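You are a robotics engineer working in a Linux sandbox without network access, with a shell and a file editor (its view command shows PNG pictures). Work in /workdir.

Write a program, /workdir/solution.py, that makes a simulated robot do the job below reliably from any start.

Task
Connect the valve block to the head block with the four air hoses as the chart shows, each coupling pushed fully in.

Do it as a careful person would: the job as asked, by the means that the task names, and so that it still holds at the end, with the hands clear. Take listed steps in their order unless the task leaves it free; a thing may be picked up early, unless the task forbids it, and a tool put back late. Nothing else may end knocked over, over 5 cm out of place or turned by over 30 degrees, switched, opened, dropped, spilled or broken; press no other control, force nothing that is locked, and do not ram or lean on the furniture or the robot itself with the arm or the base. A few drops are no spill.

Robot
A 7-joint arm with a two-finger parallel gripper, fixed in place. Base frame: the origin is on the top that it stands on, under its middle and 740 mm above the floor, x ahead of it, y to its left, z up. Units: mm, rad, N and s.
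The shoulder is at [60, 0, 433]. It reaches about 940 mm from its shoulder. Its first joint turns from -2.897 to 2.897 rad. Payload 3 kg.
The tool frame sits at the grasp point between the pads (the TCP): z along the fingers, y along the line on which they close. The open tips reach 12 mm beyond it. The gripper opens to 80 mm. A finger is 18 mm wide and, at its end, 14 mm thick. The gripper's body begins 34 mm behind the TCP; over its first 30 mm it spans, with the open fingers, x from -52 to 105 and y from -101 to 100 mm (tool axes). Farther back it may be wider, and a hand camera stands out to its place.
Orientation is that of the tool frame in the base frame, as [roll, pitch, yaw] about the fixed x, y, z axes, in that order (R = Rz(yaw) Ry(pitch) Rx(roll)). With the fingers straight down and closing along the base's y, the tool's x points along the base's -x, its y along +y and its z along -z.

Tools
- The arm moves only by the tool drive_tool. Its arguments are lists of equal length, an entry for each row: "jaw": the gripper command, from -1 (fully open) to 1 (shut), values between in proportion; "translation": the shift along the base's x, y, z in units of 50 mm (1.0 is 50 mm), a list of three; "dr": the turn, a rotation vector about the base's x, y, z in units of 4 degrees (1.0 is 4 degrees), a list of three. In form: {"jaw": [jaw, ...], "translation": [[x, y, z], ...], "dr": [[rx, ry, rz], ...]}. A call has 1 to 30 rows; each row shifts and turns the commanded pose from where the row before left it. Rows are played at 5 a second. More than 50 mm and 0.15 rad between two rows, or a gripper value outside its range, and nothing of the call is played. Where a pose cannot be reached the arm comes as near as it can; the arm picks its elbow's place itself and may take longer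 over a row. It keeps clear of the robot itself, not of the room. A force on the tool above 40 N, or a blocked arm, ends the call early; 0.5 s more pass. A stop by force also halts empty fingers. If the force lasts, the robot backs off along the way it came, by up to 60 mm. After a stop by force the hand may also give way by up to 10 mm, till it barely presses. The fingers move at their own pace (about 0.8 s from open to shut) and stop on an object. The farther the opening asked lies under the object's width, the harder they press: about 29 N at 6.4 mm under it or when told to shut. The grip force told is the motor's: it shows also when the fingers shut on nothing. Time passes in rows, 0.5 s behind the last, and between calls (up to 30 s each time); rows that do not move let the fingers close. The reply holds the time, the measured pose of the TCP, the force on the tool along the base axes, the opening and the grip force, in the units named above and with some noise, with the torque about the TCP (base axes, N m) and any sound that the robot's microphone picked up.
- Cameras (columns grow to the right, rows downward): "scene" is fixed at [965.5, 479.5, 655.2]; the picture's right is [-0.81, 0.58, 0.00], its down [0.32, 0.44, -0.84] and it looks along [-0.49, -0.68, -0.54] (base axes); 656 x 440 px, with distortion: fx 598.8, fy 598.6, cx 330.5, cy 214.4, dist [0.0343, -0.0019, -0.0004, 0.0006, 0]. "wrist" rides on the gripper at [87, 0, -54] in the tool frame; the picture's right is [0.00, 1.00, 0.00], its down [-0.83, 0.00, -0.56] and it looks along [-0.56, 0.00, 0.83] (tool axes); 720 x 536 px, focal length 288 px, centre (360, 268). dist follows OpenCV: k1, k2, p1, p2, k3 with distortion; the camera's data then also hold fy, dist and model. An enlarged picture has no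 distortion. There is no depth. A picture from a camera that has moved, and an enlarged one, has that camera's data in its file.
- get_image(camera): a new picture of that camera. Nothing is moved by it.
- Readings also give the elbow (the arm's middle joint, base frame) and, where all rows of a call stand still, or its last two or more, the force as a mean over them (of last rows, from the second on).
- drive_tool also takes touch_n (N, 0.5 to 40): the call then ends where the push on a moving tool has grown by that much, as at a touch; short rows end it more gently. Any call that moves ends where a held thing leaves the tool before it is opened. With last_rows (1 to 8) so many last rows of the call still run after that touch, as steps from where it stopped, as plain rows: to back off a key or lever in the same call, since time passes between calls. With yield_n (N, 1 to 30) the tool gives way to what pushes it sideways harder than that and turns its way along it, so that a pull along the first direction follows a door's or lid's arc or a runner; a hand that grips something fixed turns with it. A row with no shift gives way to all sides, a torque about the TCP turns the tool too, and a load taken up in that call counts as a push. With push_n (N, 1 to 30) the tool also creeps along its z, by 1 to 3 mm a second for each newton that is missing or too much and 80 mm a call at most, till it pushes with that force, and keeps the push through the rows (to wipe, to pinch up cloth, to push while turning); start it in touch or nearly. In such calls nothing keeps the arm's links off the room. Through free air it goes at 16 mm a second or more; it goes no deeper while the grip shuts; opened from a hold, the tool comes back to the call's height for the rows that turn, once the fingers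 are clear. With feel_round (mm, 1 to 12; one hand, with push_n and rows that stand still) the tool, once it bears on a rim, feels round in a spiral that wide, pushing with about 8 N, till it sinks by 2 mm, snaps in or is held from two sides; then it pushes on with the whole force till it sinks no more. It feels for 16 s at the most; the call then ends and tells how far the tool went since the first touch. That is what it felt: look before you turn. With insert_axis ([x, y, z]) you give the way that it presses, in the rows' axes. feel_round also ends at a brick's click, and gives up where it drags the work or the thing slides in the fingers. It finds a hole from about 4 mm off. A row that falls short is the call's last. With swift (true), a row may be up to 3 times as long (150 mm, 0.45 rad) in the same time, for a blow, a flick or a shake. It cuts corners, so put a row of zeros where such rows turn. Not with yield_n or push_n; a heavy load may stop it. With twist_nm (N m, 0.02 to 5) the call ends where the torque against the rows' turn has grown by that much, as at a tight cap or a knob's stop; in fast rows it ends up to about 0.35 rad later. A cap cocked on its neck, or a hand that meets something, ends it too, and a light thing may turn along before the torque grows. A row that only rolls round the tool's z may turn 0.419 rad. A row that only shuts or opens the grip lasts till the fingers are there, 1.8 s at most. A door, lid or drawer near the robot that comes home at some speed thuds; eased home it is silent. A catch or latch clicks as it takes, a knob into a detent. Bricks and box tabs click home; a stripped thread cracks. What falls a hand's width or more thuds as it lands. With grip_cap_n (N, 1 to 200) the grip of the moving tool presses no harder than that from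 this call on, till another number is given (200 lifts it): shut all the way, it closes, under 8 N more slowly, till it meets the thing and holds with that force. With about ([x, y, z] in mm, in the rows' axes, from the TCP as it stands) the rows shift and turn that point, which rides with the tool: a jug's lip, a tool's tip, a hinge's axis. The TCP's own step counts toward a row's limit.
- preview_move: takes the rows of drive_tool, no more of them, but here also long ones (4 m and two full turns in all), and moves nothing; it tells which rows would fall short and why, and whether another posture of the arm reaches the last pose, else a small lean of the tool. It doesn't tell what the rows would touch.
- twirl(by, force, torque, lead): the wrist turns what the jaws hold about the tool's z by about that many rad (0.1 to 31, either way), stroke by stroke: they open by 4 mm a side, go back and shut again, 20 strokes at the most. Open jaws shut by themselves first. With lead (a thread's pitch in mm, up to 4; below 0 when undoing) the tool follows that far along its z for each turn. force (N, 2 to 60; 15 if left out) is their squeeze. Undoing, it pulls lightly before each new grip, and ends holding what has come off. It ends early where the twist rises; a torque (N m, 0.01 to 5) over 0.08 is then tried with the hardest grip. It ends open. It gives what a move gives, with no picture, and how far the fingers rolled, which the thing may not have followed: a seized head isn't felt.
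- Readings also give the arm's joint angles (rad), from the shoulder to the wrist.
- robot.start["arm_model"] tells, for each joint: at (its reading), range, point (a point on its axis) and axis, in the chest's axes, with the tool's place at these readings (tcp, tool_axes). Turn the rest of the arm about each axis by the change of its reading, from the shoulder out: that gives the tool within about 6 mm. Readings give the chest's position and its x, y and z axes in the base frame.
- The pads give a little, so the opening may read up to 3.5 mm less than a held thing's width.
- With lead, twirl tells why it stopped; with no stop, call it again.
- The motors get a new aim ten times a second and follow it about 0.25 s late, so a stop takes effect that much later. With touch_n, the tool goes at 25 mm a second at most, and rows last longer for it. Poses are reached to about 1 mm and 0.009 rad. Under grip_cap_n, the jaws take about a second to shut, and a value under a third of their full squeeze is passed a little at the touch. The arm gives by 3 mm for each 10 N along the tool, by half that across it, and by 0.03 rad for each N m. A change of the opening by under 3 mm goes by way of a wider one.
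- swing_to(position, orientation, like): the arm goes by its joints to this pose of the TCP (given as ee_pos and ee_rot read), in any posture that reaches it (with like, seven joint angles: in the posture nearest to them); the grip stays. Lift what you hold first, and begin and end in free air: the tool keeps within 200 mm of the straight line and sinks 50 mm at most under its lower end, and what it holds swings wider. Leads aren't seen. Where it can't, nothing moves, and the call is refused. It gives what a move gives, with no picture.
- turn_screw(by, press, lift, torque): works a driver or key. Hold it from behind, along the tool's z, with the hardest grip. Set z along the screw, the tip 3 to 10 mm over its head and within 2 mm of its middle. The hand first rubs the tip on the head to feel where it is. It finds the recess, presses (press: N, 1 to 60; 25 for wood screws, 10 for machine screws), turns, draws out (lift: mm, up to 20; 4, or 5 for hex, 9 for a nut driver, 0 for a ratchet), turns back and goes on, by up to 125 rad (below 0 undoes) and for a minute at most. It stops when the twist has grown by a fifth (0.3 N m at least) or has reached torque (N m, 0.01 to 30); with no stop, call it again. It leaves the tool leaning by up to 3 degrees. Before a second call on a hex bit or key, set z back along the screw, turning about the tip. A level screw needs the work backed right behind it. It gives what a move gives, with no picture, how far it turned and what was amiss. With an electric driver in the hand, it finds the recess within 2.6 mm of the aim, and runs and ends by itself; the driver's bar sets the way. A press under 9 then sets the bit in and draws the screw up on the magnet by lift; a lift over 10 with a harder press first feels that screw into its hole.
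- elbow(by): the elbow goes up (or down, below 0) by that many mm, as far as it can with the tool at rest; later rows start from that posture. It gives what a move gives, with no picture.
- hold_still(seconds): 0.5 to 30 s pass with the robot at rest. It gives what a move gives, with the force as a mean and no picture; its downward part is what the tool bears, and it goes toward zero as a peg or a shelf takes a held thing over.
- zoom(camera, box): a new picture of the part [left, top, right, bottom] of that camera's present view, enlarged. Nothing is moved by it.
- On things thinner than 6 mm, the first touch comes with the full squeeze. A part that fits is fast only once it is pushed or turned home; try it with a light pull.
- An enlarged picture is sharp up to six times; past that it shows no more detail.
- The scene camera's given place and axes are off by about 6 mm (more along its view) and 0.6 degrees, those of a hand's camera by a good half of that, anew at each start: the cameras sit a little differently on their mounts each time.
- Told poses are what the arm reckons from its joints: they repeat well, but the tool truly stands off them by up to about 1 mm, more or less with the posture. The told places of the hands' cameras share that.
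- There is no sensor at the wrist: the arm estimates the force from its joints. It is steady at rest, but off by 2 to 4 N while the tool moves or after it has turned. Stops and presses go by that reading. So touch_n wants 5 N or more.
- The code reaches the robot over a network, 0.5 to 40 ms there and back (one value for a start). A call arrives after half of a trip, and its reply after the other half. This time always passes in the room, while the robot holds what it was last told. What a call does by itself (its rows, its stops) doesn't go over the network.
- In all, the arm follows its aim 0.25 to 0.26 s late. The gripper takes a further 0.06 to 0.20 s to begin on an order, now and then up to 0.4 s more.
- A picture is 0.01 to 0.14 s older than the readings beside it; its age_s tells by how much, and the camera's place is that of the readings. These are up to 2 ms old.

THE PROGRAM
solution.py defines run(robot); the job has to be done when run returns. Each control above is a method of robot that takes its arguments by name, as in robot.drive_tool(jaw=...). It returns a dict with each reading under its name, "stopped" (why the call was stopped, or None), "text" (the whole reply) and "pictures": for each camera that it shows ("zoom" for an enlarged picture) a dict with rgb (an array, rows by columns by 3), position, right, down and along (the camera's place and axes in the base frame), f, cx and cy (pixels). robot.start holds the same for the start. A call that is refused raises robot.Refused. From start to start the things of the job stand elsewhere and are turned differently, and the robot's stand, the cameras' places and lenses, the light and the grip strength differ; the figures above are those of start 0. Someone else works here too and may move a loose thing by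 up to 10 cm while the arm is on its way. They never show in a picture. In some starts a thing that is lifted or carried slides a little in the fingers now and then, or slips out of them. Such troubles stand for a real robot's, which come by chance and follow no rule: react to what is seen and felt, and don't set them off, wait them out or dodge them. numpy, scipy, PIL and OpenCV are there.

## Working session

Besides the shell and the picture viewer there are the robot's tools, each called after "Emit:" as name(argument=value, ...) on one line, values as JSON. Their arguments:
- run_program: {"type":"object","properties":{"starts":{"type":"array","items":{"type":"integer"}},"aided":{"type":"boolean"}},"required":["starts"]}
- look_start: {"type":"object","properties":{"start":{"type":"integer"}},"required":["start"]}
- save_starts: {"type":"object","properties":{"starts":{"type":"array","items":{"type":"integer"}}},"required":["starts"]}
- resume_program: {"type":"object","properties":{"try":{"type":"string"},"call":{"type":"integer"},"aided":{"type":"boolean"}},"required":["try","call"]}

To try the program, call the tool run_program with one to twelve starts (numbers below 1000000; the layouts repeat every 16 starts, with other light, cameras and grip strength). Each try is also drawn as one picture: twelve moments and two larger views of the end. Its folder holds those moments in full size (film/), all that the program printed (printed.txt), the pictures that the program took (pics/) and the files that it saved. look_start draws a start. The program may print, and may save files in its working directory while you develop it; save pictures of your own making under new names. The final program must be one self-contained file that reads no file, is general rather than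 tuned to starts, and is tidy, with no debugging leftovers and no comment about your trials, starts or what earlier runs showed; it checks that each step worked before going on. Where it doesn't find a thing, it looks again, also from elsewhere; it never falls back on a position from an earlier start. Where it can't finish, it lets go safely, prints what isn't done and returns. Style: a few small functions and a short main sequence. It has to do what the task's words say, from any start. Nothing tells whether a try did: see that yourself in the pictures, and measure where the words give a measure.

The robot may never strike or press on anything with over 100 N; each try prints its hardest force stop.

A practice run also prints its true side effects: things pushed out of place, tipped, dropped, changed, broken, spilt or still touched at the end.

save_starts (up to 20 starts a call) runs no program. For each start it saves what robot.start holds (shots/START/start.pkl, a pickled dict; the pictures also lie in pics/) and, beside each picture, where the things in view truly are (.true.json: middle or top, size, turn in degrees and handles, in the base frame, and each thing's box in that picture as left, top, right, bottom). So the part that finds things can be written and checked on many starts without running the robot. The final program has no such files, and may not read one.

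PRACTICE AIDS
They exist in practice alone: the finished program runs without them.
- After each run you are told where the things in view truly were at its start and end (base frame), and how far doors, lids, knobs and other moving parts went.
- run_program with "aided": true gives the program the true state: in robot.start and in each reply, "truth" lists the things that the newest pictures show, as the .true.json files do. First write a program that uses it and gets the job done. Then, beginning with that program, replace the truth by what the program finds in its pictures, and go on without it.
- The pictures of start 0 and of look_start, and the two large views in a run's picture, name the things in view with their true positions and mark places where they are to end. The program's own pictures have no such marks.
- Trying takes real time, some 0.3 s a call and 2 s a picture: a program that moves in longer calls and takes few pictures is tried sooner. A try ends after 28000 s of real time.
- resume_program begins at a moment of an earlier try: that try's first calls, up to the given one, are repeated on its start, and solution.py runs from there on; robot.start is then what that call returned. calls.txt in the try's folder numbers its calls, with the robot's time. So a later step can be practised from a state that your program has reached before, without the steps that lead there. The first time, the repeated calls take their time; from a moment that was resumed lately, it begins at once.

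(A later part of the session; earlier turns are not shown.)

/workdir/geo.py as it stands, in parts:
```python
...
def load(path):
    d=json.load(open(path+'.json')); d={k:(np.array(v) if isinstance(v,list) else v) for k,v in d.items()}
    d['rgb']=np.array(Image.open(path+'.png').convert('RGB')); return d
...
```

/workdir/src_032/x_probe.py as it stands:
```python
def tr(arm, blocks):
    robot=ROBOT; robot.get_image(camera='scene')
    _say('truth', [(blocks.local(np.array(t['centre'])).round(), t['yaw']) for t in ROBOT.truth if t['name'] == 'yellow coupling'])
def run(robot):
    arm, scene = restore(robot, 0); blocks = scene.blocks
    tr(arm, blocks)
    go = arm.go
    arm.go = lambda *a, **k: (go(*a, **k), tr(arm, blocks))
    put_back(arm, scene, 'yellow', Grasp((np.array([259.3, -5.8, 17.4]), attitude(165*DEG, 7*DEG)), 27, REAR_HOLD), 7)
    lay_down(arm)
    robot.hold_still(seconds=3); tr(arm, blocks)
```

```bash
cd /workdir && cat src/e_plan.py
```

```text
# ---------------------------------------------------------------- room for the hand

def box_gap(points, low, high):
    """Distance of each point from a box; below zero inside it."""
    outside = np.maximum(np.subtract(low, points), np.subtract(points, high))
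    return np.linalg.norm(np.maximum(outside, 0), axis=-1) + np.minimum(outside.max(axis=-1), 0)


def hand_boxes(opening):
    """Fingers, gripper body, wrist and camera as boxes in the tool frame."""
    half = opening / 2
    parts = [(-9, 9, half + 14, -7, 12), (-10, 10, half + 21, -18, -7), (-10, 10, half + 26, -34, -18),
             (-18, 18, 92, -45, -34), (-22, 22, 101, -108, -45), (-52, -22, 17, -84, -46),
             (76, 112, 13, -83, -50), (22, 100, 13, -108, -75), (-50, 50, 50, -190, -108)]
    return [((back, -side, top), (front, side, bottom)) for back, front, side, top, bottom in parts]


@lru_cache
def hand_points(opening):
    """Points on the hand's surface, in the tool frame."""
    shells = []
    for low, high in hand_boxes(opening):
        grid = np.array(list(product(*[np.linspace(a, b, int((b - a) / 9) + 2) for a, b in zip(low, high)])))
        shells.append(grid[box_gap(grid, low, high) > -0.1])
    return np.vstack(shells)


class Scene:
    """The blocks, the chart and the hoses as last seen, and what has been done and tried so far."""

    def __init__(self, blocks, chart):
        self.blocks, self.chart, self.pictures, self.hoses = blocks, chart, [], {}
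        self.plugged, self.missed = {}, []            # colour by port; places where a grasp has failed

    def update(self, pictures):
        score, chart = match_chart(pictures[-1], self.blocks)
        self.chart = chart if score > 0.55 else self.chart
        self.pictures, sleeve = pictures, np.outer([-8, 0, 8], self.blocks.n)
        self.plugged = {port: colour for port, colour in self.plugged.items()
                        if self.shows(colour, seat(self.blocks, port) + sleeve) > 0.1}
        self.hoses = {colour: find_hose(pictures, colour, self.anchors(colour), self.is_open_space) for colour in HUES}

    def shows(self, colour, points):
        """The share of these points that have this colour in the pictures."""
        return np.mean([sample(picture.mask(colour), picture.project(points[None])) for picture in self.pictures])

    def covers(self, upper, lower):
        """Whether the first hose lies over the second."""
        line = self.hoses[upper].line
        crossing = line[cKDTree(self.hoses[lower].line[:, :2]).query(line[:, :2])[0] < 3.5]
        return len(crossing) > 0 and self.shows(upper, crossing) > self.shows(lower, crossing)

    def anchors(self, colour):
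        """The couplings of this colour that are plugged in."""
        return [Piece(seat(self.blocks, port), -self.blocks.n, SLEEVE_RADIUS)
                for port, name in self.plugged.items() if name == colour]

    def is_open_space(self, points):
        u, n, _ = self.chart.local(points).T
        return ((abs(u) > 215) | (n > -5)) & (distance(points, self.blocks.origin) < 650)

    def chart_gap(self, pose):
        foot, right, down = chart_face(self.chart, 0, 0)
        points = (pose[0] + hand_points(26) @ pose[1].T - foot) @ np.array([right, -down, np.cross(down, right)]).T
        return box_gap(points, (-210, 0, -200), (210, 300, 0)).min()

    def is_clear(self, pose, opening=26, margin=0, more_ports=()):
        """Whether the hand is clear of the table, the chart, the blocks and the plugged couplings."""
        points = pose[0] + hand_points(opening) @ pose[1].T
        on_blocks = self.blocks.local(points[points[:, 2] < BLOCK_TOP + 5])
        solids = [((-220, -BLOCK_FACE, 0), (220, BLOCK_FACE, BLOCK_TOP - 1)), ((-240, -BLOCK_FACE, 0), (240, BLOCK_FACE, 36))]
        solids += [((PORTS[port] - 7, 0, 0), (PORTS[port] + 7, 60, PORT_HEIGHT + 7)) for port in (*self.plugged, *more_ports)]
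        return (points[:, 2].min() > 0 and self.chart_gap(pose) > 8
                and all(np.all(box_gap(on_blocks, *solid) > margin) for solid in solids))

    def has_room(self, pose, opening):
        """Whether the hand is clear on its way down to this pose, and of the robot's plate too."""
        points = pose[0] + hand_points(opening) @ pose[1].T
        return (box_gap(points, (-200, -130, 70), (150, 130, 100)).min() > 5
                and self.is_clear(pose, opening, 1.5) and self.is_clear(backed(pose, 30), opening, 1.5))

    def spares_hoses(self, pose, opening, colour, own_reach=70):
        """Whether the hand touches no hose, but for the part of the given one that is near the fingers."""
        for name, hose in self.hoses.items():
            cores = [sleeve.middle + s * sleeve.axis for sleeve in hose.sleeves for s in range(-16, 21, 4)]
            for points, radius in ((hose.line, HOSE_RADIUS), (np.reshape(cores, (-1, 3)), SLEEVE_RADIUS)):
                reach = distance(points, pose[0])
                points = (points[(reach < 160) & ((reach > own_reach) | (name != colour))] - pose[0]) @ pose[1]
                if len(points) and any(box_gap(points, *box).min() < radius + 1 for box in hand_boxes(opening)):
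                    return False
        return True


# ---------------------------------------------------------------- choosing grasps and ways

Grasp = namedtuple("Grasp", "pose opening held landing", defaults=[None])   # held: the piece in the tool frame
REAR_HOLD = Piece(np.array([11.8, 0, 10.8]), unit(np.array([1, 0, 0.123])), SLEEVE_RADIUS)   # leaves most room to lean


def in_tool(piece, pose):
    return Piece((piece.middle - pose[0]) @ pose[1] * [1, 0, 1], unit(piece.axis @ pose[1] * [1, 0, 1]), piece.radius)


def in_room(held, pose):
    return Piece(pose[0] + pose[1] @ held.middle, pose[1] @ held.axis, held.radius)


def gateway(scene, pose, other):
    """The lowest pose over this one from which the way to the other keeps well off the chart."""
    for height in range(0, 200, 25):
        above = outward(shifted(pose, height * UP)) if height else pose
        way = [between(above, end, share) for end in (pose, other) for share in np.arange(0, 0.5, 0.05)]
        if all(scene.chart_gap(step) > 20 for step in way):
            break
    return above


def route(arm, scene, pose):
    """The poses that lead to this one over the blocks, round the robot and clear of the chart."""
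    start, end = gateway(scene, arm.aim, pose), gateway(scene, pose, arm.aim)
    halfway = shifted(between(start, end, 0.5), abs(start[0][2] - end[0][2]) / 2 * UP)
    if cramp(halfway) or not arm.reaches(start, halfway, end):
        halfway = outward(halfway)
    return start, halfway, end, pose


def grasps_on(scene, piece):
    """The ways to take a piece between the fingers that have not failed before, plainest first."""
    rated, skews = [], (0, -18, 18) if piece.radius > HOSE_RADIUS else (0, -20, 20, -45, 45)
    for flip, skew, pitch, back, above, play in product((0, 180), skews, (0, 7, 18, 30, -10),
                                                        (5, 13, 0), (3, 6.3, 9.3), (11, 5)):
        axes = attitude(bearing(piece.axis) + (flip + skew) * DEG, pitch * DEG)
        position = piece.middle - back * piece.axis + above * across(piece.axis)[1]
        position[2] = max(position[2], abs(axes[2]) @ [9, 0, 12] + 1 + piece.radius / 7)
        held = in_tool(piece, (position, axes))
        width = (2 * piece.radius + 18 * np.sin(abs(skew) * DEG)) / np.cos(skew * DEG)
        cost = flip / 4 + 2 * abs(skew) + abs(pitch) + abs(back - 5) + above ** 2 / 4 - 2 * play + cramp((position, axes)) / 2
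        if position[2] - piece.middle[2] < 10.6 and all(distance(position, p) > 7 for p in scene.missed):
            rated.append((cost, Grasp((position, axes), round(width + play), held)))
    return [grasp for _, grasp in sorted(rated, key=lambda pair: pair[0])]


def free_grasps(scene, colour, piece):
    """The grasps that the hand can come straight down into."""
    return (grasp for grasp in grasps_on(scene, piece)
            if scene.spares_hoses(grasp.pose, grasp.opening, colour) and scene.has_room(grasp.pose, grasp.opening))


def sliding_grasps(scene, colour, sleeve):
    """Grasps that land astride the hose and slide along it to the sleeve, parting it from its neighbours."""
    landings = [landing for _, handle in handles(scene.hoses[colour], sleeve.middle, 140)
                for landing in free_grasps(scene, colour, handle._replace(middle=handle.middle * [1, 1, 0] + 5 * UP))]
    for grasp in grasps_on(scene, sleeve._replace(middle=np.minimum(sleeve.middle, [np.inf, np.inf, 11]))):
        alike = [landing for landing in landings if np.trace(landing.pose[1].T @ grasp.pose[1]) > 2.7]
        if alike and sleeve.middle[2] < 22 and scene.has_room(grasp.pose, grasp.opening):
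            yield grasp._replace(landing=alike[0])


def first_in_reach(arm, grasps):
    tried = []
    for grasp in grasps:
        if not any(np.allclose(grasp.pose[1], axes) for axes in tried):
            landing = (grasp.landing or grasp).pose
            if arm.reaches(backed(landing, 55), landing, grasp.pose):
                return grasp
            tried.append(grasp.pose[1])
    return None


def way_in(blocks, port, held, lean):
    """The tool's poses over the port, near it, at its mouth and fully in it.

    The hand leans away from the robot; where it leans far, the coupling slants a little that way too.
    """
    up = np.cos(lean) * UP + np.sin(lean) * blocks.u
    out = unit(blocks.n + np.clip(lean - 33 * DEG, 0, max(0, held.axis[2])) * up)
    axes = Rotation.align_vectors([-out, up], [held.axis, -across(held.axis)[1]], [1e6, 1])[0].as_matrix()
    seated = port_place(blocks, port) + SLEEVE_HALF * out - axes @ held.middle
    near = seated + STAND_OFF * out + (12 + 37 * np.sin(lean)) * up
    over = near + (CARRY_HEIGHT - near[2]) / up[2] * up
    return [(position, axes) for position in (over, near, seated + (STEM + 3 - 2 * np.sin(lean)) * out, seated)]


def least_lean(arm, scene, port, held):
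    """The smallest lean with which the arm reaches into this port, else the greatest that has room."""
    least = 0
    for lean in np.array([*range(0, 36, 6), *range(35, 46)]) * DEG:
        way = way_in(scene.blocks, port, held, lean)
        if scene.is_clear(way[-1]):
            least = lean
            if (lean > 10 * DEG or not cramp(way[-1])) and arm.reaches(*[shifted(pose, -3 * scene.blocks.u) for pose in way]):
                break
    return least


def grasp_for_port(arm, scene, colour, sleeve, port, lean):
    """A grasp that also suits the port and brings the hose round without a twist, if there is one."""
    def suits(grasp):
        (middle, axis, _), (*_, mouth, seated) = grasp.held, way_in(scene.blocks, port, grasp.held, lean)
        if (unwound(*grasp.pose)[6] - unwound(*seated)[6]) * np.sign(PORTS[port]) < -120 * DEG:
            return False
        if axis[0] < 0 and (scene.anchors(colour) or middle[0] < -8):     # it would work loose, or be hidden
            return False
        if lean > 30 * DEG:
            return distance(middle, REAR_HOLD.middle) < 1.2 and distance(axis, REAR_HOLD.axis) < 0.09
        return middle[2] < 10.3 and scene.is_clear(mouth, margin=1.5) and scene.is_clear(seated, margin=1.5)

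    grasps = chain(free_grasps(scene, colour, sleeve), sliding_grasps(scene, colour, sleeve))
    return first_in_reach(arm, filter(suits, grasps))


def hoisted(blocks, anchor, port, axes):
    """The pose high over a hose's plugged end that lifts all of the hose to the front of the blocks."""
    side = np.sign(PORTS[port])
    place = anchor.middle + 130 * side * blocks.u + 60 * blocks.n + 240 * UP
    return outward((place, turned(axes, side * 45 * DEG)))


def open_places(scene, colour, axis):
    """The places where the hand has room to take a coupling that points this way, and how much room."""
    def is_open(place):
        pose = (place + 6.3 * UP, attitude(bearing(axis)))
        return (270 < distance(place, SHOULDER) < 760 and scene.blocks.local(place)[1] < 115
                and scene.spares_hoses(pose, 26, colour, np.inf) and scene.has_room(pose, 26))

    u, n = raster(360, 200, 10)
    places = scene.blocks.at(u[..., None], n[..., None], SLEEVE_RADIUS)
    room = 10 * cv2.distanceTransform(np.uint8(np.apply_along_axis(is_open, 2, places)), cv2.DIST_L2, 3)
    return places[room > 0], room[room > 0]


def clearing_move(arm, scene, colour, end, port):
    """A grasp on the hose, a lift, a pose and a height to let go at that lay its hemmed-in end in the open.

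    A hose that is plugged in at its other end is laid across the blocks, or it would spring off the table.
    """
    hose, blocks, anchors = scene.hoses[colour], scene.blocks, scene.anchors(colour)
    way = unit(np.sign(PORTS[port]) * blocks.u - 0.7 * len(anchors) * blocks.n)
    places, room = open_places(scene, colour, way)
    for length, handle in handles(hose, end, 400):
        grasp = first_in_reach(arm, free_grasps(scene, colour, handle))
        if not grasp:
            continue
        axis = in_room(grasp.held, grasp.pose).axis
        turn = np.clip(angle_between(axis, way), -90 * DEG, 90 * DEG)
        shifts = (places - length * turned(axis, turn) - handle.middle) * [1, 1, 0]
        cost = abs(distance(shifts, 0) - 40) + abs(shifts @ blocks.n) * length / 100 - 5 * np.minimum(room, 30)
        for anchor in anchors:
            tether = min(lengths_along(hose.line, anchor.middle)[distance(hose.line, handle.middle).argmin()], 480 - length)
            taut = distance(handle.middle + shifts, anchor.middle + 70 * blocks.n) > tether - 115
            cost[taut | (blocks.local(places)[:, 1] > 0)] = np.inf
        for shift in shifts[np.argsort(cost)[:np.isfinite(cost).sum()]]:
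            target = (grasp.pose[0] + shift, turned(grasp.pose[1], turn))
            if abs(unwound(*target)[6] - unwound(*grasp.pose)[6]) < 2 and scene.has_room(target, 27):
                astride = np.any(blocks.local(hose.line)[:, 1] * blocks.local(target[0])[1] < 0)
                return grasp, 35 + length / 3, target, BLOCK_TOP if astride else 16
    scene.missed.clear()
    raise Setback(f"there is no room to take the {colour} hose")
```

```bash
cd /workdir && cat src/c_survey.py src/d_hoses.py; cat src/dev.py src/x_opts.py; cat rep.sh seq.sh
```

```text
# ---------------------------------------------------------------- blocks and chart

def best_match(picture, pattern, feature, step, rectangles):
    """Score, place and rectangle index of the pattern's best match on any of the rectangles."""
    found = []
    for index, (middle, right, down, *size) in enumerate(rectangles):
        view = feature(picture.flat(middle, right, down, *size, step))
        scores = cv2.matchTemplate(view, np.float32(pattern), cv2.TM_CCOEFF_NORMED)
        _, score, _, spot = cv2.minMaxLoc(np.where(scores < 0.999, scores, 0))
        x, y = (spot - (np.array(scores.shape[::-1]) - 1) / 2) * step
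        found.append((score, middle + x * right + y * down, index))
    return max(found, key=lambda match: match[0])


def whiteness(rgb):
    return rgb.min(axis=2)


def warmth(rgb):
    return (rgb[..., 0] - rgb[..., 2]) / (rgb.sum(axis=2) + 60)


def match_blocks(picture, around, reach, angles, step):
    """Score and frame of the best match for the two blocks' white and black top labels."""
    u, n = raster(240, 32, step)
    aside = abs(abs(u) - 120)
    label, light = (aside < 100) & (abs(n) < BLOCK_FACE), np.select([n > -6, aside < 62], [130, 100], 45)
    pattern = np.dstack([np.where(label, light, 50), np.where(label, 0, 50)])
    planes = [(around + BLOCK_TOP * UP, heading(a), heading(a + 90 * DEG), 240 + reach, 32 + reach)
              for a in angles]
    score, place, index = best_match(picture, pattern, lambda rgb: np.dstack([whiteness(rgb), 300 * warmth(rgb)]),
                                     step, planes)
    return score, Frame(*place[:2], angles[index])


def station(frame, place, yaw, pitch):
    """The tool's pose at this place, yaw and pitch (degrees) in the frame."""
    return outward((frame.at(*place), attitude(frame.angle + yaw * DEG, pitch * DEG)))


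def view_from(arm, frame, place, yaw, pitch):
    arm.go(station(frame, place, yaw, pitch), rest=1)
    return arm.picture()


def find_blocks(arm):
    """Sweep the table from high up; confirm each likely match from straight above it."""
    arm.shift((420 - arm.aim[0][2]) * UP)
    for angle in np.array([15, 50, -20, 85, -55]) * DEG:
        sector = Frame(*(SHOULDER + 420 * heading(angle))[:2], angle)
        picture = view_from(arm, sector, (0, 0, 450), 270, 30)
        _, guess = match_blocks(picture, sector.origin, 420, angle + np.arange(-90, 90, 3) * DEG, 4)
        if 250 < np.linalg.norm(guess.origin - SHOULDER) < 620:
            picture = view_from(arm, guess, (0, 30, 340), 270, 25)
            either_way = guess.angle + np.r_[-5:5.1:0.5, 175:185.1:0.5] * DEG
            score, blocks = match_blocks(picture, guess.origin, 40, either_way, 2)
            if score > 0.6:
                return blocks
    raise Setback("the blocks were not found")


def spot_ports(picture, blocks, reach):
    """The pixel of each port whose ring this picture shows."""
    radius = np.hypot(*raster(13, 13, 0.25))
    ring = cv2.GaussianBlur(np.float32((radius > 6) & (radius < 10.5)), (0, 0), 2)
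    for port in range(len(PORTS)):
        place = port_place(blocks, port)
        if unit(picture.eye - place) @ blocks.n > 0.25:
            score, place, _ = best_match(picture, ring, warmth, 0.25, [(place, blocks.u, UP, 13 + reach, 13 + reach)])
            if score > 0.8:
                yield port, picture.project(place)


def fit_ports(shots, blocks):
    """The blocks' frame and the camera's mount that explain the ports in all these shots, or None."""
    def errors(x):
        frame, pictures = Frame(*x[:3]), [Picture(shot, x[3:], 1) for shot in shots]
        misses = [(pictures[i].project(port_place(frame, port)) - pixel) / 0.7 for i, port, pixel in seen]
        return np.r_[np.ravel(misses), x[3:6] / 4, x[6:] / 0.007]

    x = np.r_[blocks.origin[:2], blocks.angle, np.zeros(6)]
    for reach in (20, 4):
        seen = [(i, *spot) for i, shot in enumerate(shots)
                for spot in spot_ports(Picture(shot, x[3:], 1), Frame(*x[:3]), reach)]
        x = least_squares(errors, x, loss="soft_l1", x_scale="jac").x
    return (Frame(*x[:3]), x[3:]) if len(seen) >= 14 and np.median(abs(errors(x))) < 1.5 else None


def measure_blocks(arm, blocks):
    """Look at the ports from all sides: that fixes their places and the camera's corrections."""
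    views, shots = (((0, 170, 110), 270, 55), ((50, 120, 120), 350, 0), ((-30, 120, 120), 170, 0),
                    ((120, 70, 120), 100, 0), ((-40, 70, 120), 100, 0)), []
    for aside in ((0, 0, 0), (30, 15, 0), (60, -10, 10)):
        shots += [view_from(arm, blocks, np.add(place, aside), yaw, pitch).shot for place, yaw, pitch in views]
        if fit := fit_ports(shots, blocks):
            blocks, arm.mount = fit
            return blocks
    raise Setback("the ports were not found")


def match_chart(picture, blocks):
    """Score and frame of the best match for the chart's table, behind the blocks."""
    def search(frames, reach, step):
        x, y = raster(200, 110, step)
        off_row = np.min([abs(122 - y - row) for row in CHART_ROWS], axis=0)
        in_name = np.any([abs(x - middle) < half for middle, half in CHART_NAMES], axis=0)
        pattern = off_row > np.where(in_name, 19, np.where(abs(x) < 150, 5, -1))
        score, place, index = best_match(picture, pattern, whiteness, step,
                                         [(*chart_face(frame, 0, 122), 200 + reach, 110) for frame in frames])
        frame = frames[index]
        return score, Frame(*frame.at(frame.local(place)[0], 0, 0)[:2], frame.angle)

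    def around(frame, offsets, turns):
        return [Frame(*frame.at(0, n, 0)[:2], frame.angle + turn * DEG) for n in offsets for turn in turns]

    _, chart = search(around(blocks, range(-420, -90, 10), range(-24, 25, 4)), 300, 5)
    return search(around(chart, range(-10, 11, 2), range(-4, 5)), 12, 2.5)


def lettering(ink):
    """The light lettering in a grey patch, cut to its outline and scaled to one size."""
    strokes = cv2.threshold(np.uint8(cv2.normalize(ink, None, 0, 255, cv2.NORM_MINMAX)), 0, 1, cv2.THRESH_OTSU)[1]
    x, y, w, h = cv2.boundingRect(cv2.medianBlur(strokes, 3))
    sized = cv2.resize(ink[y:y + h + 1, x:x + w + 1], (64, 24), interpolation=cv2.INTER_AREA)
    sized = cv2.GaussianBlur(sized, (0, 0), 1.2)
    return unit((sized - sized.mean()).ravel())


def port_labels(picture, blocks):
    """The lettering over each port; what a hose covers counts as blank."""
    labels = []
    for u in PORTS:
        rgb = picture.flat(blocks.at(u, 8, BLOCK_TOP), -blocks.u, blocks.n, 23, 11, 0.4)
        covered = cv2.dilate(sum(coloured(rgb, colour) for colour in HUES), np.ones((9, 9))) > 0
        ink = cv2.morphologyEx(rgb.mean(axis=2), cv2.MORPH_BLACKHAT, np.ones((15, 15)))
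        labels.append(lettering(np.where(covered, 0, ink)))
    return np.array(labels)


def read_chart(picture, chart, labels):
    """The two ports of each hose colour: the chart's names are matched to the ports' labels."""
    names = np.array([lettering(whiteness(picture.flat(*chart_face(chart, x, row), half - 4, 16, 0.6)))
                      for row in CHART_ROWS for x, half in CHART_NAMES])
    likeness = names @ labels.T
    ports = linear_sum_assignment(likeness, maximize=True)[1]
    bars = [picture.flat(*chart_face(chart, -30, row), 90, 4, 1) for row in CHART_ROWS]
    colours = [max(HUES, key=lambda colour: coloured(bar, colour).sum()) for bar in bars]
    plan = {colour: sorted(pair) for colour, pair in zip(colours, ports.reshape(-1, 2).tolist())}
    sound = len(plan) == len(HUES) and all(PORTS[a] > 0 > PORTS[b] for a, b in plan.values())
    return plan if sound and np.median(likeness[range(len(ports)), ports]) > 0.6 else None


def study_chart(arm, blocks):
    """Where the chart stands and what it says. The labels' white sets the colour balance."""
    for u in (30, 130, -20):
        picture = view_from(arm, blocks, (u, 30, 190), 270, 25)
        white = np.median(picture.flat(blocks.at(0, 8, BLOCK_TOP), blocks.u, blocks.n, 210, 11, 1), axis=(0, 1))
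        picture.gains = arm.gains = white.mean() / white
        labels = port_labels(picture, blocks)
        picture = view_from(arm, blocks, (u, 80, 260), 270, 70)
        score, chart = match_chart(picture, blocks)
        plan = read_chart(picture, chart, labels) if score > 0.55 else None
        if plan:
            return chart, plan
    raise Setback("the chart could not be read")


# ---------------------------------------------------------------- hoses and couplings

Piece = namedtuple("Piece", "middle axis radius")     # a sleeve (axis toward its stem) or a bit of hose
Hose = namedtuple("Hose", "line sleeves")             # points along the hose, and its couplings


def across(axis):
    """The level and the upward direction at right angles to an axis."""
    side = unit(np.cross(axis, UP) + [1e-9, 0, 0])
    return np.array([side, np.cross(side, axis)])


def sample(image, pixels):
    return cv2.remap(image, np.float32(pixels), None, cv2.INTER_LINEAR)


def outlines(eye, middles, axes):
    """The rims and flanks of supposed couplings as seen from the eye: points, tangents and weights."""
    angles = np.arange(9, 360, 18) * DEG
    spokes = np.einsum("ak,knc->nac", np.c_[np.cos(angles), np.sin(angles)], across(axes))
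    middles, axes = middles[:, None], axes[:, None]
    endwise, sidewise = ((eye - middles) * axes).sum(axis=2), ((eye - middles) * spokes).sum(axis=2)
    for along, radius, *slopes in RIMS:
        facing = [(endwise - along) * np.sin(slope * DEG) + (sidewise - radius) * np.cos(slope * DEG) for slope in slopes]
        visible = np.where(np.minimum(*facing) > 0, np.minimum(np.minimum(*facing) / 20, 0.6), np.maximum(*facing) > 0)
        yield middles + along * axes + radius * spokes, np.roll(spokes, 5, axis=1), visible * np.sqrt(radius)
    flank = unit(np.cross(axes, eye - middles))
    for side, (along, radius) in product((-1, 1), FLANKS):
        yield middles + along * axes + side * radius * flank, axes, np.full_like(endwise, np.sqrt(radius))


def outline_contrast(picture, image, middles, axes, gap):
    """For each supposed coupling, how clearly the picture shows its outlines."""
    image = cv2.GaussianBlur(image, (0, 0), max(0.6 * gap / picture.pixel_size(middles[0]), 1.0))
    points, tangents, weights = map(np.hstack, zip(*outlines(picture.eye, middles, axes)))
    aside = gap * unit(np.cross(tangents, picture.eye - points))
    step = distance(sample(image, picture.project(points + aside)), sample(image, picture.project(points - aside)))
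    return np.mean((np.arctan(step / (0.6 + gap)) - 0.3) * weights, axis=1)


def fit_sleeve(picture, colour, guess, shifts, tilts):
    """The coupling in a close-up, or None. It may be off the guess by about each of the shifts and tilts."""
    def search(first_gap, pitch):
        best = chance.normal(size=(100, len(shifts) + len(tilts)))
        best[:, -1] = pitch + 0.3 * best[:, -1]
        for gap in np.geomspace(first_gap, 0.12, 13):
            tries = chance.multivariate_normal(best.mean(axis=0), 1.8 * np.cov(best.T), 600)
            middles = guess.middle + tries[:, :len(shifts)] @ shifts
            axes = unit(guess.axis + tries[:, len(shifts):] @ tilts)
            scores = outline_contrast(picture, image, middles, axes, gap) - 0.005 * gap * (tries ** 2).sum(axis=1)
            top = np.argsort(scores)[-30:]
            best = tries[top]
        return scores[top].mean(), Piece(middles[top].mean(axis=0), unit(axes[top].mean(axis=0)), guess.radius)

    chance, shades = np.random.default_rng(0), np.sqrt(np.float32(picture.shot["rgb"]))
    image = np.dstack([shades - 0.5 * shades.mean(axis=2, keepdims=True), picture.mask(colour)])
    _, sleeve = max(map(search, (1.5, 0.5, 0.7, 0.7, 0.9, 0.9), (0, 0, -1, 1, -2, 2)), key=lambda found: found[0])
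    skin = picture.flat(sleeve.middle, across(sleeve.axis)[0], sleeve.axis, 6, SLEEVE_HALF, 0.5)
    return sleeve if coloured(skin, colour).mean() > 0.4 else None


def crests(pictures, masks, blur, window, slack):
    """Points in space, with their strengths, where the blurred masks have a crest in two views or more."""
    images = [cv2.GaussianBlur(np.float32(mask), (0, 0), blur * p.f / p.eye[2]) for p, mask in zip(pictures, masks)]
    heights, found = np.arange(HOSE_RADIUS, 110, 1.5), [np.zeros((0, 4))]
    for picture, image in zip(pictures, images):
        rows, columns = np.nonzero((image > 0.4) & (image >= slack * cv2.dilate(image, np.ones((window, window)))))
        if 0 < len(rows) < 30000:
            rays = picture.rays(np.c_[columns, rows])[:, None]
            points = picture.eye + rays * ((heights - picture.eye[2]) / rays[..., 2])[..., None]
            support = np.array([sample(i, p.project(points)) for p, i in zip(pictures, images) if p is not picture])
            best = np.arange(len(rows)), (support.sum(axis=0) - 0.002 * heights).argmax(axis=1)
            found.append(np.c_[points[best], np.minimum(support.max(axis=0)[best], image[rows, columns])])
    found = np.vstack(found)
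    return found[found[:, 3] > 0.4]


def orient_sleeve(pictures, masks, middle):
    """How much the pictures look like a coupling at this place, and the coupling."""
    axes = np.array([attitude(yaw * DEG, pitch * DEG)[:, 0] for yaw in range(0, 360, 3) for pitch in range(-60, 45, 4)])
    along, aside, weights = np.transpose(MARKS)
    points = middle + along[:, None] * axes[:, None] + aside[:, None] * across(axes)[0][:, None]
    seen = [sample(cv2.GaussianBlur(np.float32(mask), (0, 0), 1.2), p.project(points)) for p, mask in zip(pictures, masks)]
    scores = [0, 0.2, 0.4, 0.4] @ np.sort(np.array(seen) @ weights, axis=0) / weights.clip(0).sum() - 0.15 * abs(axes[:, 2])
    axis = axes[scores.argmax()]
    lowest = SLEEVE_RADIUS + SLEEVE_HALF * abs(axis[2])
    return scores.max(), Piece(np.r_[middle[:2], max(middle[2], lowest)], axis, SLEEVE_RADIUS)


def bridged(points):
    """A hose's points, thinned and smoothed, with its hidden stretches filled in."""
    tree, cells = cKDTree(points), np.unique(np.round(points / 4), axis=0) * 4
    line = np.reshape([points[near].mean(axis=0) for near in tree.query_ball_point(cells, 5) if len(near) > 4], (-1, 3))
    heights = np.array([np.median(points[near, 2]) for near in tree.query_ball_point(line, 30)])
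    line[:, 2] = np.where(heights < 10, HOSE_RADIUS, heights)
    links = minimum_spanning_tree(distance(line[:, None], line)).tocoo()
    return np.vstack([line] + [np.linspace(line[a], line[b], int(gap / 2))
                               for a, b, gap in zip(links.row, links.col, links.data) if 6 < gap < 70])


def find_hose(pictures, colour, plugged, is_open_space):
    """A hose's centre line and its loose sleeves, from several pictures taken from above."""
    masks = [picture.mask(colour) for picture in pictures]
    line, bulges = crests(pictures, masks, 2, 3, 0.96)[:, :3], crests(pictures, masks, 7, 13, 1)
    votes = (distance(bulges[:, None, :3], bulges[:, :3]) < 9) @ (bulges[:, 3] - 0.4)
    line, bulges = line[is_open_space(line)], bulges[np.argsort(-votes), :3]
    rated = [(np.inf, sleeve) for sleeve in plugged]
    for bulge in bulges[is_open_space(bulges)]:
        if len(rated) < 8 and all(distance(bulge, s.middle - back * s.axis) > 20 for _, s in rated for back in (0, 45)):
            rated.append(orient_sleeve(pictures, masks, np.median(bulges[distance(bulges, bulge) < 12], axis=0)))
    sleeves = [sleeve for score, sleeve in sorted(rated, key=lambda pair: -pair[0])[:2] if score > 0.45]
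    for sleeve in sleeves:
        line = line[distance(line, sleeve.middle) > 24]
    return Hose(bridged(line), sleeves[len(plugged):])


def lengths_along(line, start):
    """The length of hose from a place to each point of its line; infinite where the line is broken."""
    gaps, lead = distance(line[:, None], line), distance(line, start)
    return lead.min() + dijkstra(np.where(gaps < 12, gaps, 0), indices=lead.argmin())


def far_end(line, start):
    return line[np.nan_to_num(lengths_along(line, start), posinf=0).argmax()]


def handles(hose, end, longest):
    """Bits of hose to take it by, from this end on, each with its length of hose to the end."""
    along = lengths_along(hose.line, end)
    for length in range(45, longest, 15):
        near = abs(along - length) < 13
        if near.sum() > 3:
            slope, middle = np.polyfit(length - along[near], hose.line[near], 1)
            if all(distance(middle, sleeve.middle) > 38 for sleeve in hose.sleeves):
                yield length, Piece(middle, unit(slope * [1, 1, 0]), HOSE_RADIUS)




# ---- development wrapper
import pickle as _pickle, time as _time
_LOG = []
def _say(*a):
    with open('dev.txt', 'a') as f: _print(*a, file=f)
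_print = print
def print(*a):
    _say(f'[{ROBOT.calls}] PRINT', *a); _print(f'[{ROBOT.calls}]', *a)
def _wrap_robot(robot):
    class R:
        start, Refused = robot.start, robot.Refused
        calls = 0
        truth = robot.start.get('truth')
        def __getattr__(s, name):
            def f(**kw):
                r = getattr(robot, name)(**kw); R.calls += 1
                if r.get('pictures'):
                    R.truth = r.get('truth')
                    for p in r['pictures'].values(): p['call'] = R.calls
                rec = {k: v for k, v in r.items() if k != 'pictures'}
                if r.get('pictures'): rec['shot'] = {k: v for k, v in list(r['pictures'].values())[0].items() if k != 'rgb'}
                _LOG.append((R.calls, name, kw, rec))
                extra = [x for x in r['text'].split('\n') if not x.startswith(('time', 'ee_', 'force', 'wrist_t', 'grip_', 'joint', 'elbow:', 'chest', 'mean force', 'taken', 'every row', 'stops so far')) and 'times; it has' not in x]
                if extra and name not in ('preview_move', 'elbow'): _say(f'   [{R.calls} {name}]', '; '.join(extra).replace('; the commanded pose now lies on the row\'s line, as far along as the tool got', '').replace('; the commanded pose is now the measured one', '').replace('the tool went since the first touch', 'went').replace('; stopped in row 3: it sank and bears again, or is held from two sides', ' sank').replace('the force on the tool changed by as much as was asked', 'touch').replace('out of reach, approached as far as the arm can', 'REACH')[:170])
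                return r
            return f
    return R()
_run = run
def run(robot):
    global ROBOT
    ROBOT = _wrap_robot(robot)
    try:
        _run(ROBOT)
    finally:
        _pickle.dump(_LOG, open('log.pkl', 'wb'))
def _trace(name, fmt):
    f = globals()[name]
    def g(*a, **k):
        r = f(*a, **k); s = fmt(r, *a, **k)
        if s: _say(f'[{ROBOT.calls}] {name}:', s)
        return r
    globals()[name] = g
def _fr(f): return f'{f.origin[:2].round(1)} {f.angle / DEG:.2f}'
def _keep(key, val): _LOG.append((ROBOT.calls, key, None, val)); return ''
_trace('match_chart', lambda r, *a: _keep('chart', (*r[1].origin[:2], r[1].angle)) + _keep('gains', a[0].gains))
_B = []
_trace('fit_ports', lambda r, *a: 'NONE' if not r else _B.insert(0, r[0]) or f'{_fr(r[0])} {r[1][:3].round(1)} {(r[1][3:] / DEG).round(2)}' + _keep('cal', ((*r[0].origin[:2], r[0].angle), r[1])))

def _pc(b, s): return '%d,%d,%d' % tuple(b.local(s.middle).round()) + f' h{(bearing(s.axis) - b.angle) / DEG % 360:.0f} p{np.arcsin(s.axis[2]) / DEG:.0f}'
def _held(h): return f'{h.middle[::2].round(1)} {np.arctan2(h.axis[2], h.axis[0]) / DEG:.1f}'
def _truth_held(arm, colour):
    if not ROBOT.truth: return ''
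    p, R = arm.pose()
    t = min((t for t in ROBOT.truth if t['name'] == colour + ' coupling'), key=lambda t: distance(p, t['centre']))
    return f" truth {((t['centre'] - p) @ R).round(1)} tilt {t['tilt']}"
_trace('look_over', lambda r, arm, sc, *a: ' | '.join(c[0] + ' ' + ', '.join(_pc(sc.blocks, s) for s in sc.hoses[c].sleeves) for c in sc.hoses) + f' chart {sc.blocks.local(sc.chart.origin)[:2].round()}' + _keep('scene', 0))
_trace('least_lean', lambda r, arm, b, port, *a: r and f'{port} {r / DEG:.0f}')
_trace('grasp_for_port', lambda r, arm, sc, c, s, port, lean: f'{c} {port} ' + (f'{_held(r.held)} open {r.opening}' + (f' SLIDE {distance(r.landing.pose[0], r.pose[0]):.0f}' if r.landing else '') if r else 'none'))
_trace('clearing_move', lambda r, arm, sc, *a: f'{sc.blocks.local(r[0].pose[0]).round()} lift {r[1]:.0f} to {sc.blocks.local(r[2][0]).round()}')
_trace('measure_hold', lambda r, arm, c, h: _held(r) + _truth_held(arm, c) + _keep('hold', (c, tuple(h), tuple(r), arm.pose())))

def _truth_err(s, colour):
    if not ROBOT.truth: return ''
    t = min((t for t in ROBOT.truth if t['name'] == colour + ' coupling'), key=lambda t: distance(s.middle, t['centre']))
    return f" err {(s.middle + s.axis - t['centre']).round(1)} {(bearing(s.axis) / DEG - t['yaw']) % 180 - 90:.0f} tilt {t['tilt']}"
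_trace('look_closely', lambda r, arm, c, s: _pc(_B[0], r) + _truth_err(r, c))
_trace('push_home', lambda r, *a: '' if r else 'FAILED')
_trace('gap_at', lambda r, a, b, c, p: f'{c[0]}{p} {r}' + (' FAILED' if r > 1.4 else ''))

MAX_TURNS=28
#!/bin/bash
cd /workdir; R=$(ls runs | grep ^$1); ./seq.sh $R; python3 fin.py $R; grep -HE "its limit|thud|pop|left the tool" runs/$1*/dev.txt | grep -v PRINT | sed 's/runs.//; s/.dev.txt: */ /' | cut -c1-110
#!/bin/bash
for r in "$@"; do echo -n "$r: "; grep -E "grasp_for|clearing|PRINT|snap|FAILED" /workdir/runs/$r/dev.txt | python3 -c "
import sys,re
o=[];g=''
for l in sys.stdin:
    n=re.search(r'\[(\d+)',l).group(1)
    if 'grasp_for' in l:
        w=l.split(); g=w[2][0]+w[3]+('s' if 'SLIDE' in l else '')
    elif 'clearing' in l: o.append(f'C{g[0]}@{n}')
    elif 'snap' in l: o.append(g)
    elif 'FAILED' in l: o.append(f'F@{n}')
    else: o.append(f'<{g}@{n} '+' '.join(l.split()[-3:])+'>' if 'again' in l else l.split('PRINT ')[1].strip()[:30])
print(' '.join(o))"; done
```

```bash
cd /workdir && cat kin.py; cat ins.py | head -60; python3 -c "
import pickle
s=pickle.load(open('shots/13/start.pkl','rb'))
import pprint; pprint.pprint(s['arm_model'], width=200)"; cat src/x_probe.py; cat push.py calls.py
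```

```text
import numpy as np, pickle
from scipy.spatial.transform import Rotation as Rot
from scipy.optimize import least_squares
m=pickle.load(open('/workdir/shots/0/start.pkl','rb'))['arm_model']
AT=np.array(m['at']);PT=np.array(m['point'])+[0,0,433];AX=np.array(m['axis']);AX/=np.linalg.norm(AX,axis=1)[:,None];RG=np.array(m['range'])
def fk(q):
    R=np.eye(3);t=np.zeros(3);pts=[];ax=[]
    for i in range(7):
        p=R@PT[i]+t;a=R@AX[i];pts.append(p);ax.append(a)
        Q=Rot.from_rotvec(a*(q[i]-AT[i])).as_matrix()
        R=Q@R;t=Q@(t-p)+p
    return R@(np.array(m['tcp'])+[0,0,433])+t,R@np.array(m['tool_axes']).T,np.array(pts),np.array(ax)
def ik(p,R,q0=None,w3=0.5):
    if q0 is None:
        b=np.arctan2(p[1],p[0]-60);psi=(np.arctan2(R[1,0],R[0,0])-b-0.785)%(2*np.pi)+0.785
        q0=np.clip([b,0.5,0,2.4,0,0.2,np.pi-psi],RG[:,0]+.01,RG[:,1]-.01)
    def f(q):
        x,Q,_,_=fk(q);return np.r_[x-p,200*Rot.from_matrix(Q@R.T).as_rotvec(),w3*q[2]]
    s=least_squares(f,q0,bounds=(RG[:,0],RG[:,1]),max_nfev=60)
    return s.x,np.linalg.norm(s.fun[:6])
import sys, pickle, numpy as np, re
from sol_core import *
from replay import Log
for run in sys.argv[2:]:
    L=Log(run); b=L.frames()[0]; calls={c:(n,k,r) for c,n,k,r in L.log if k is not None}; holds=L.kept('hold',True); n_ok=0
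    for c,(n,k,r) in calls.items():
        if 'feel_round' in k:
            hc,(col,h0,h1,pose)=[h for h in holds if h[0]<c][-1]
            P=lambda r:(np.array(r['ee_pos']),Rotation.from_euler('xyz',r['ee_rot']).as_matrix())
            s=in_room(Piece(*h1),P(r)); q=b.local(s.middle); port=int(np.argmin(abs(q[0]-np.array(PORTS))))
            snap='snap' in r['text']; n_ok+=snap
            if snap and sys.argv[1]!='all': continue
            T=[t for t in calls[hc][2].get('truth',[]) if t['name']==col+' coupling']; e=''
            if T:
                t=min(T,key=lambda t:distance(pose[0],t['centre'])); m=in_room(Piece(*h1),pose); e=f"err {b.local(m.middle+m.axis-t['centre']+b.origin).round(1)} p{np.arcsin(m.axis[2])/DEG:.0f}/{t['tilt']-90} yaw {(t['yaw']-b.angle/DEG+90)%180-90:.0f}"
            went=re.findall(r'touch: (\[.*?\])',r['text'])
            print(run[9:],c,col[0],port,'snap' if snap else (r['stopped'] or '')[17:45],f"hold {h1[0][::2].round(1)} {np.arctan2(h1[1][2],h1[1][0])/DEG:.0f}",'end',(q-[PORTS[port],35,26]).round(1),*went,'gave %.1f'%((np.array(calls[c+1][2]['ee_pos'])-r['ee_pos'])@b.n),e)
    print(run,n_ok,'snaps')
{'at': [-0.54681, -0.06213, -0.02932, 2.61084, -0.00227, 0.59324, -0.57352],
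 'axis': [[0.0, 0.0, 1.0], [0.52, 0.8542, 0.0], [-0.0531, 0.0323, 0.9981], [0.5448, 0.8386, 0.0018], [0.4695, -0.3032, -0.8293], [0.5432, 0.8396, 0.0005], [0.0, 0.0006, -1.0]],
 'point': [[60.0, 0.0, 0.0], [60.0, 0.0, 0.0], [43.2, 10.2, 315.4], [112.3, -34.7, 320.5], [349.9, -188.4, 48.2], [349.9, -188.4, 48.2], [423.7, -236.2, -58.8]],
 'range': [[-2.86234, 2.86234], [-1.72788, 1.72788], [-2.86234, 2.86234], [0.10472, 3.03687], [-2.86234, 2.86234], [-0.57596, 3.12414], [-3.64774, 2.07694]],
 'slides': [False, False, False, False, False, False, False],
 'tcp': [423.8, -236.1, -158.8],
 'tool_axes': [[-1.0, 0.0006, 0.0], [0.0006, 1.0, 0.0006], [0.0, 0.0006, -1.0]]}

def run(robot):
    import re
    arm = Arm(robot)
    b = Frame(380, -86, 0)
    def pose(x, y, z, lean, pitch=0):
        return np.array([x, y, z], float), Rotation.from_rotvec([0, lean * DEG, 0]).as_matrix() @ attitude(-90 * DEG, pitch * DEG)
    arm.opening = 15
    arm.go(pose(400, 50, 200, 0)); arm.go(pose(330, 50, 90, 41))
    for lean in (41, 45, 50):
        arm.go(pose(330, 50, 40 + 2.6 * (lean - 41), lean), step=15, rest=2)
        arm.move(pose(330, 50, 15, lean), step=0.7, touch_n=6)
        p = arm.pose(); pts = p[0] + hand_points(15) @ p[1].T
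        print('lean', lean, 'touch', p[0], arm.reply['stopped'] is not None, 'model', pts[:, 2].min().round(1))
        arm.go(pose(330, 50, 90, lean))
    arm.go(pose(250, -30, 90, 42))
    for pitch in (0, -7, 7):
        for lean in (41, 43, 45):
            o = []
            for y in (-22, -32, -40):
                for z in (34, 42):
                    t = robot.preview_move(**arm.arguments(rows_along([arm.aim, pose(215, y, z, lean, pitch), pose(180, y, z, lean, pitch)], 150, 0.6)))['text']
                    m = re.search(r'short by (\S+) mm', t); o.append(180 + float(m[1]) if m else 180)
            print(pitch, lean, o)
import sys, pickle, numpy as np, re
from sol_core import *
from replay import Log
for run in sys.argv[1:]:
    L=Log(run); b=L.frames()[0]; calls={c:(n,k,r) for c,n,k,r in L.log if k is not None}
    for c,(n,k,r) in calls.items():
        if k.get('touch_n')==25:
            n0=b.local(np.array(r['ee_pos'])); port=int(np.argmin(abs(n0[0]-np.array(PORTS))))
            f0=np.array(calls[c-1][2].get('mean force',calls[c-1][2]['force']))
            s=f"{run[4:]} {c} p{port} {'snap' if 'snap' in r['text'] else '----'} {'T' if r['stopped'] else ' '}"
            for d in range(0,6):
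                rr=calls[c+d][2]
                if 'ee_pos' not in rr or rr['grip_width']>20: break
                s+=f" | {b.local(np.array(rr['ee_pos']))[1]-n0[1]:.1f} F{(np.array(rr.get('mean force',rr['force']))-f0)@b.n:.0f}"
            # next truth
            for d in range(1,30):
                if c+d in calls and calls[c+d][0]=='get_image':
                    T=[b.local(np.array(t['centre'])) for t in calls[c+d][2].get('truth',[]) if 'coupling' in t['name']]
                    T=[t for t in T if abs(t[0]-PORTS[port])<5 and abs(t[2]-26)<3]
                    if T: s+=f'  => {T[0][1]:.1f}'; break
            print(s)
import sys, pickle, numpy as np
from scipy.spatial.transform import Rotation as R
log=pickle.load(open(f'/workdir/runs/{sys.argv[1]}/log.pkl','rb'))
for c,n,k,r in log:
    if k is not None and int(sys.argv[2])<=c<=int(sys.argv[3]):
        if n=='preview_move': print(c,n,r['text'][:200]); continue
        if 'ee_pos' not in r or n in('zoom','get_image'): print(c,n); continue
        e=R.from_euler('xyz',r['ee_rot']).as_matrix()@np.diag([1,-1,-1]); e=R.from_matrix(e).as_euler('ZXY',degrees=True).round()*[1,1,-1]
        print(c,n[:5],len(k.get('jaw',[])),{a:b for a,b in k.items() if a not in('jaw','translation','dr','insert_axis')} or '',r['time'],r['ee_pos'],e,'F',r.get('mean force',r['force']),'w',r['grip_width'],np.round(r['joint angles'],2) if len(sys.argv)>4 else '')
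```

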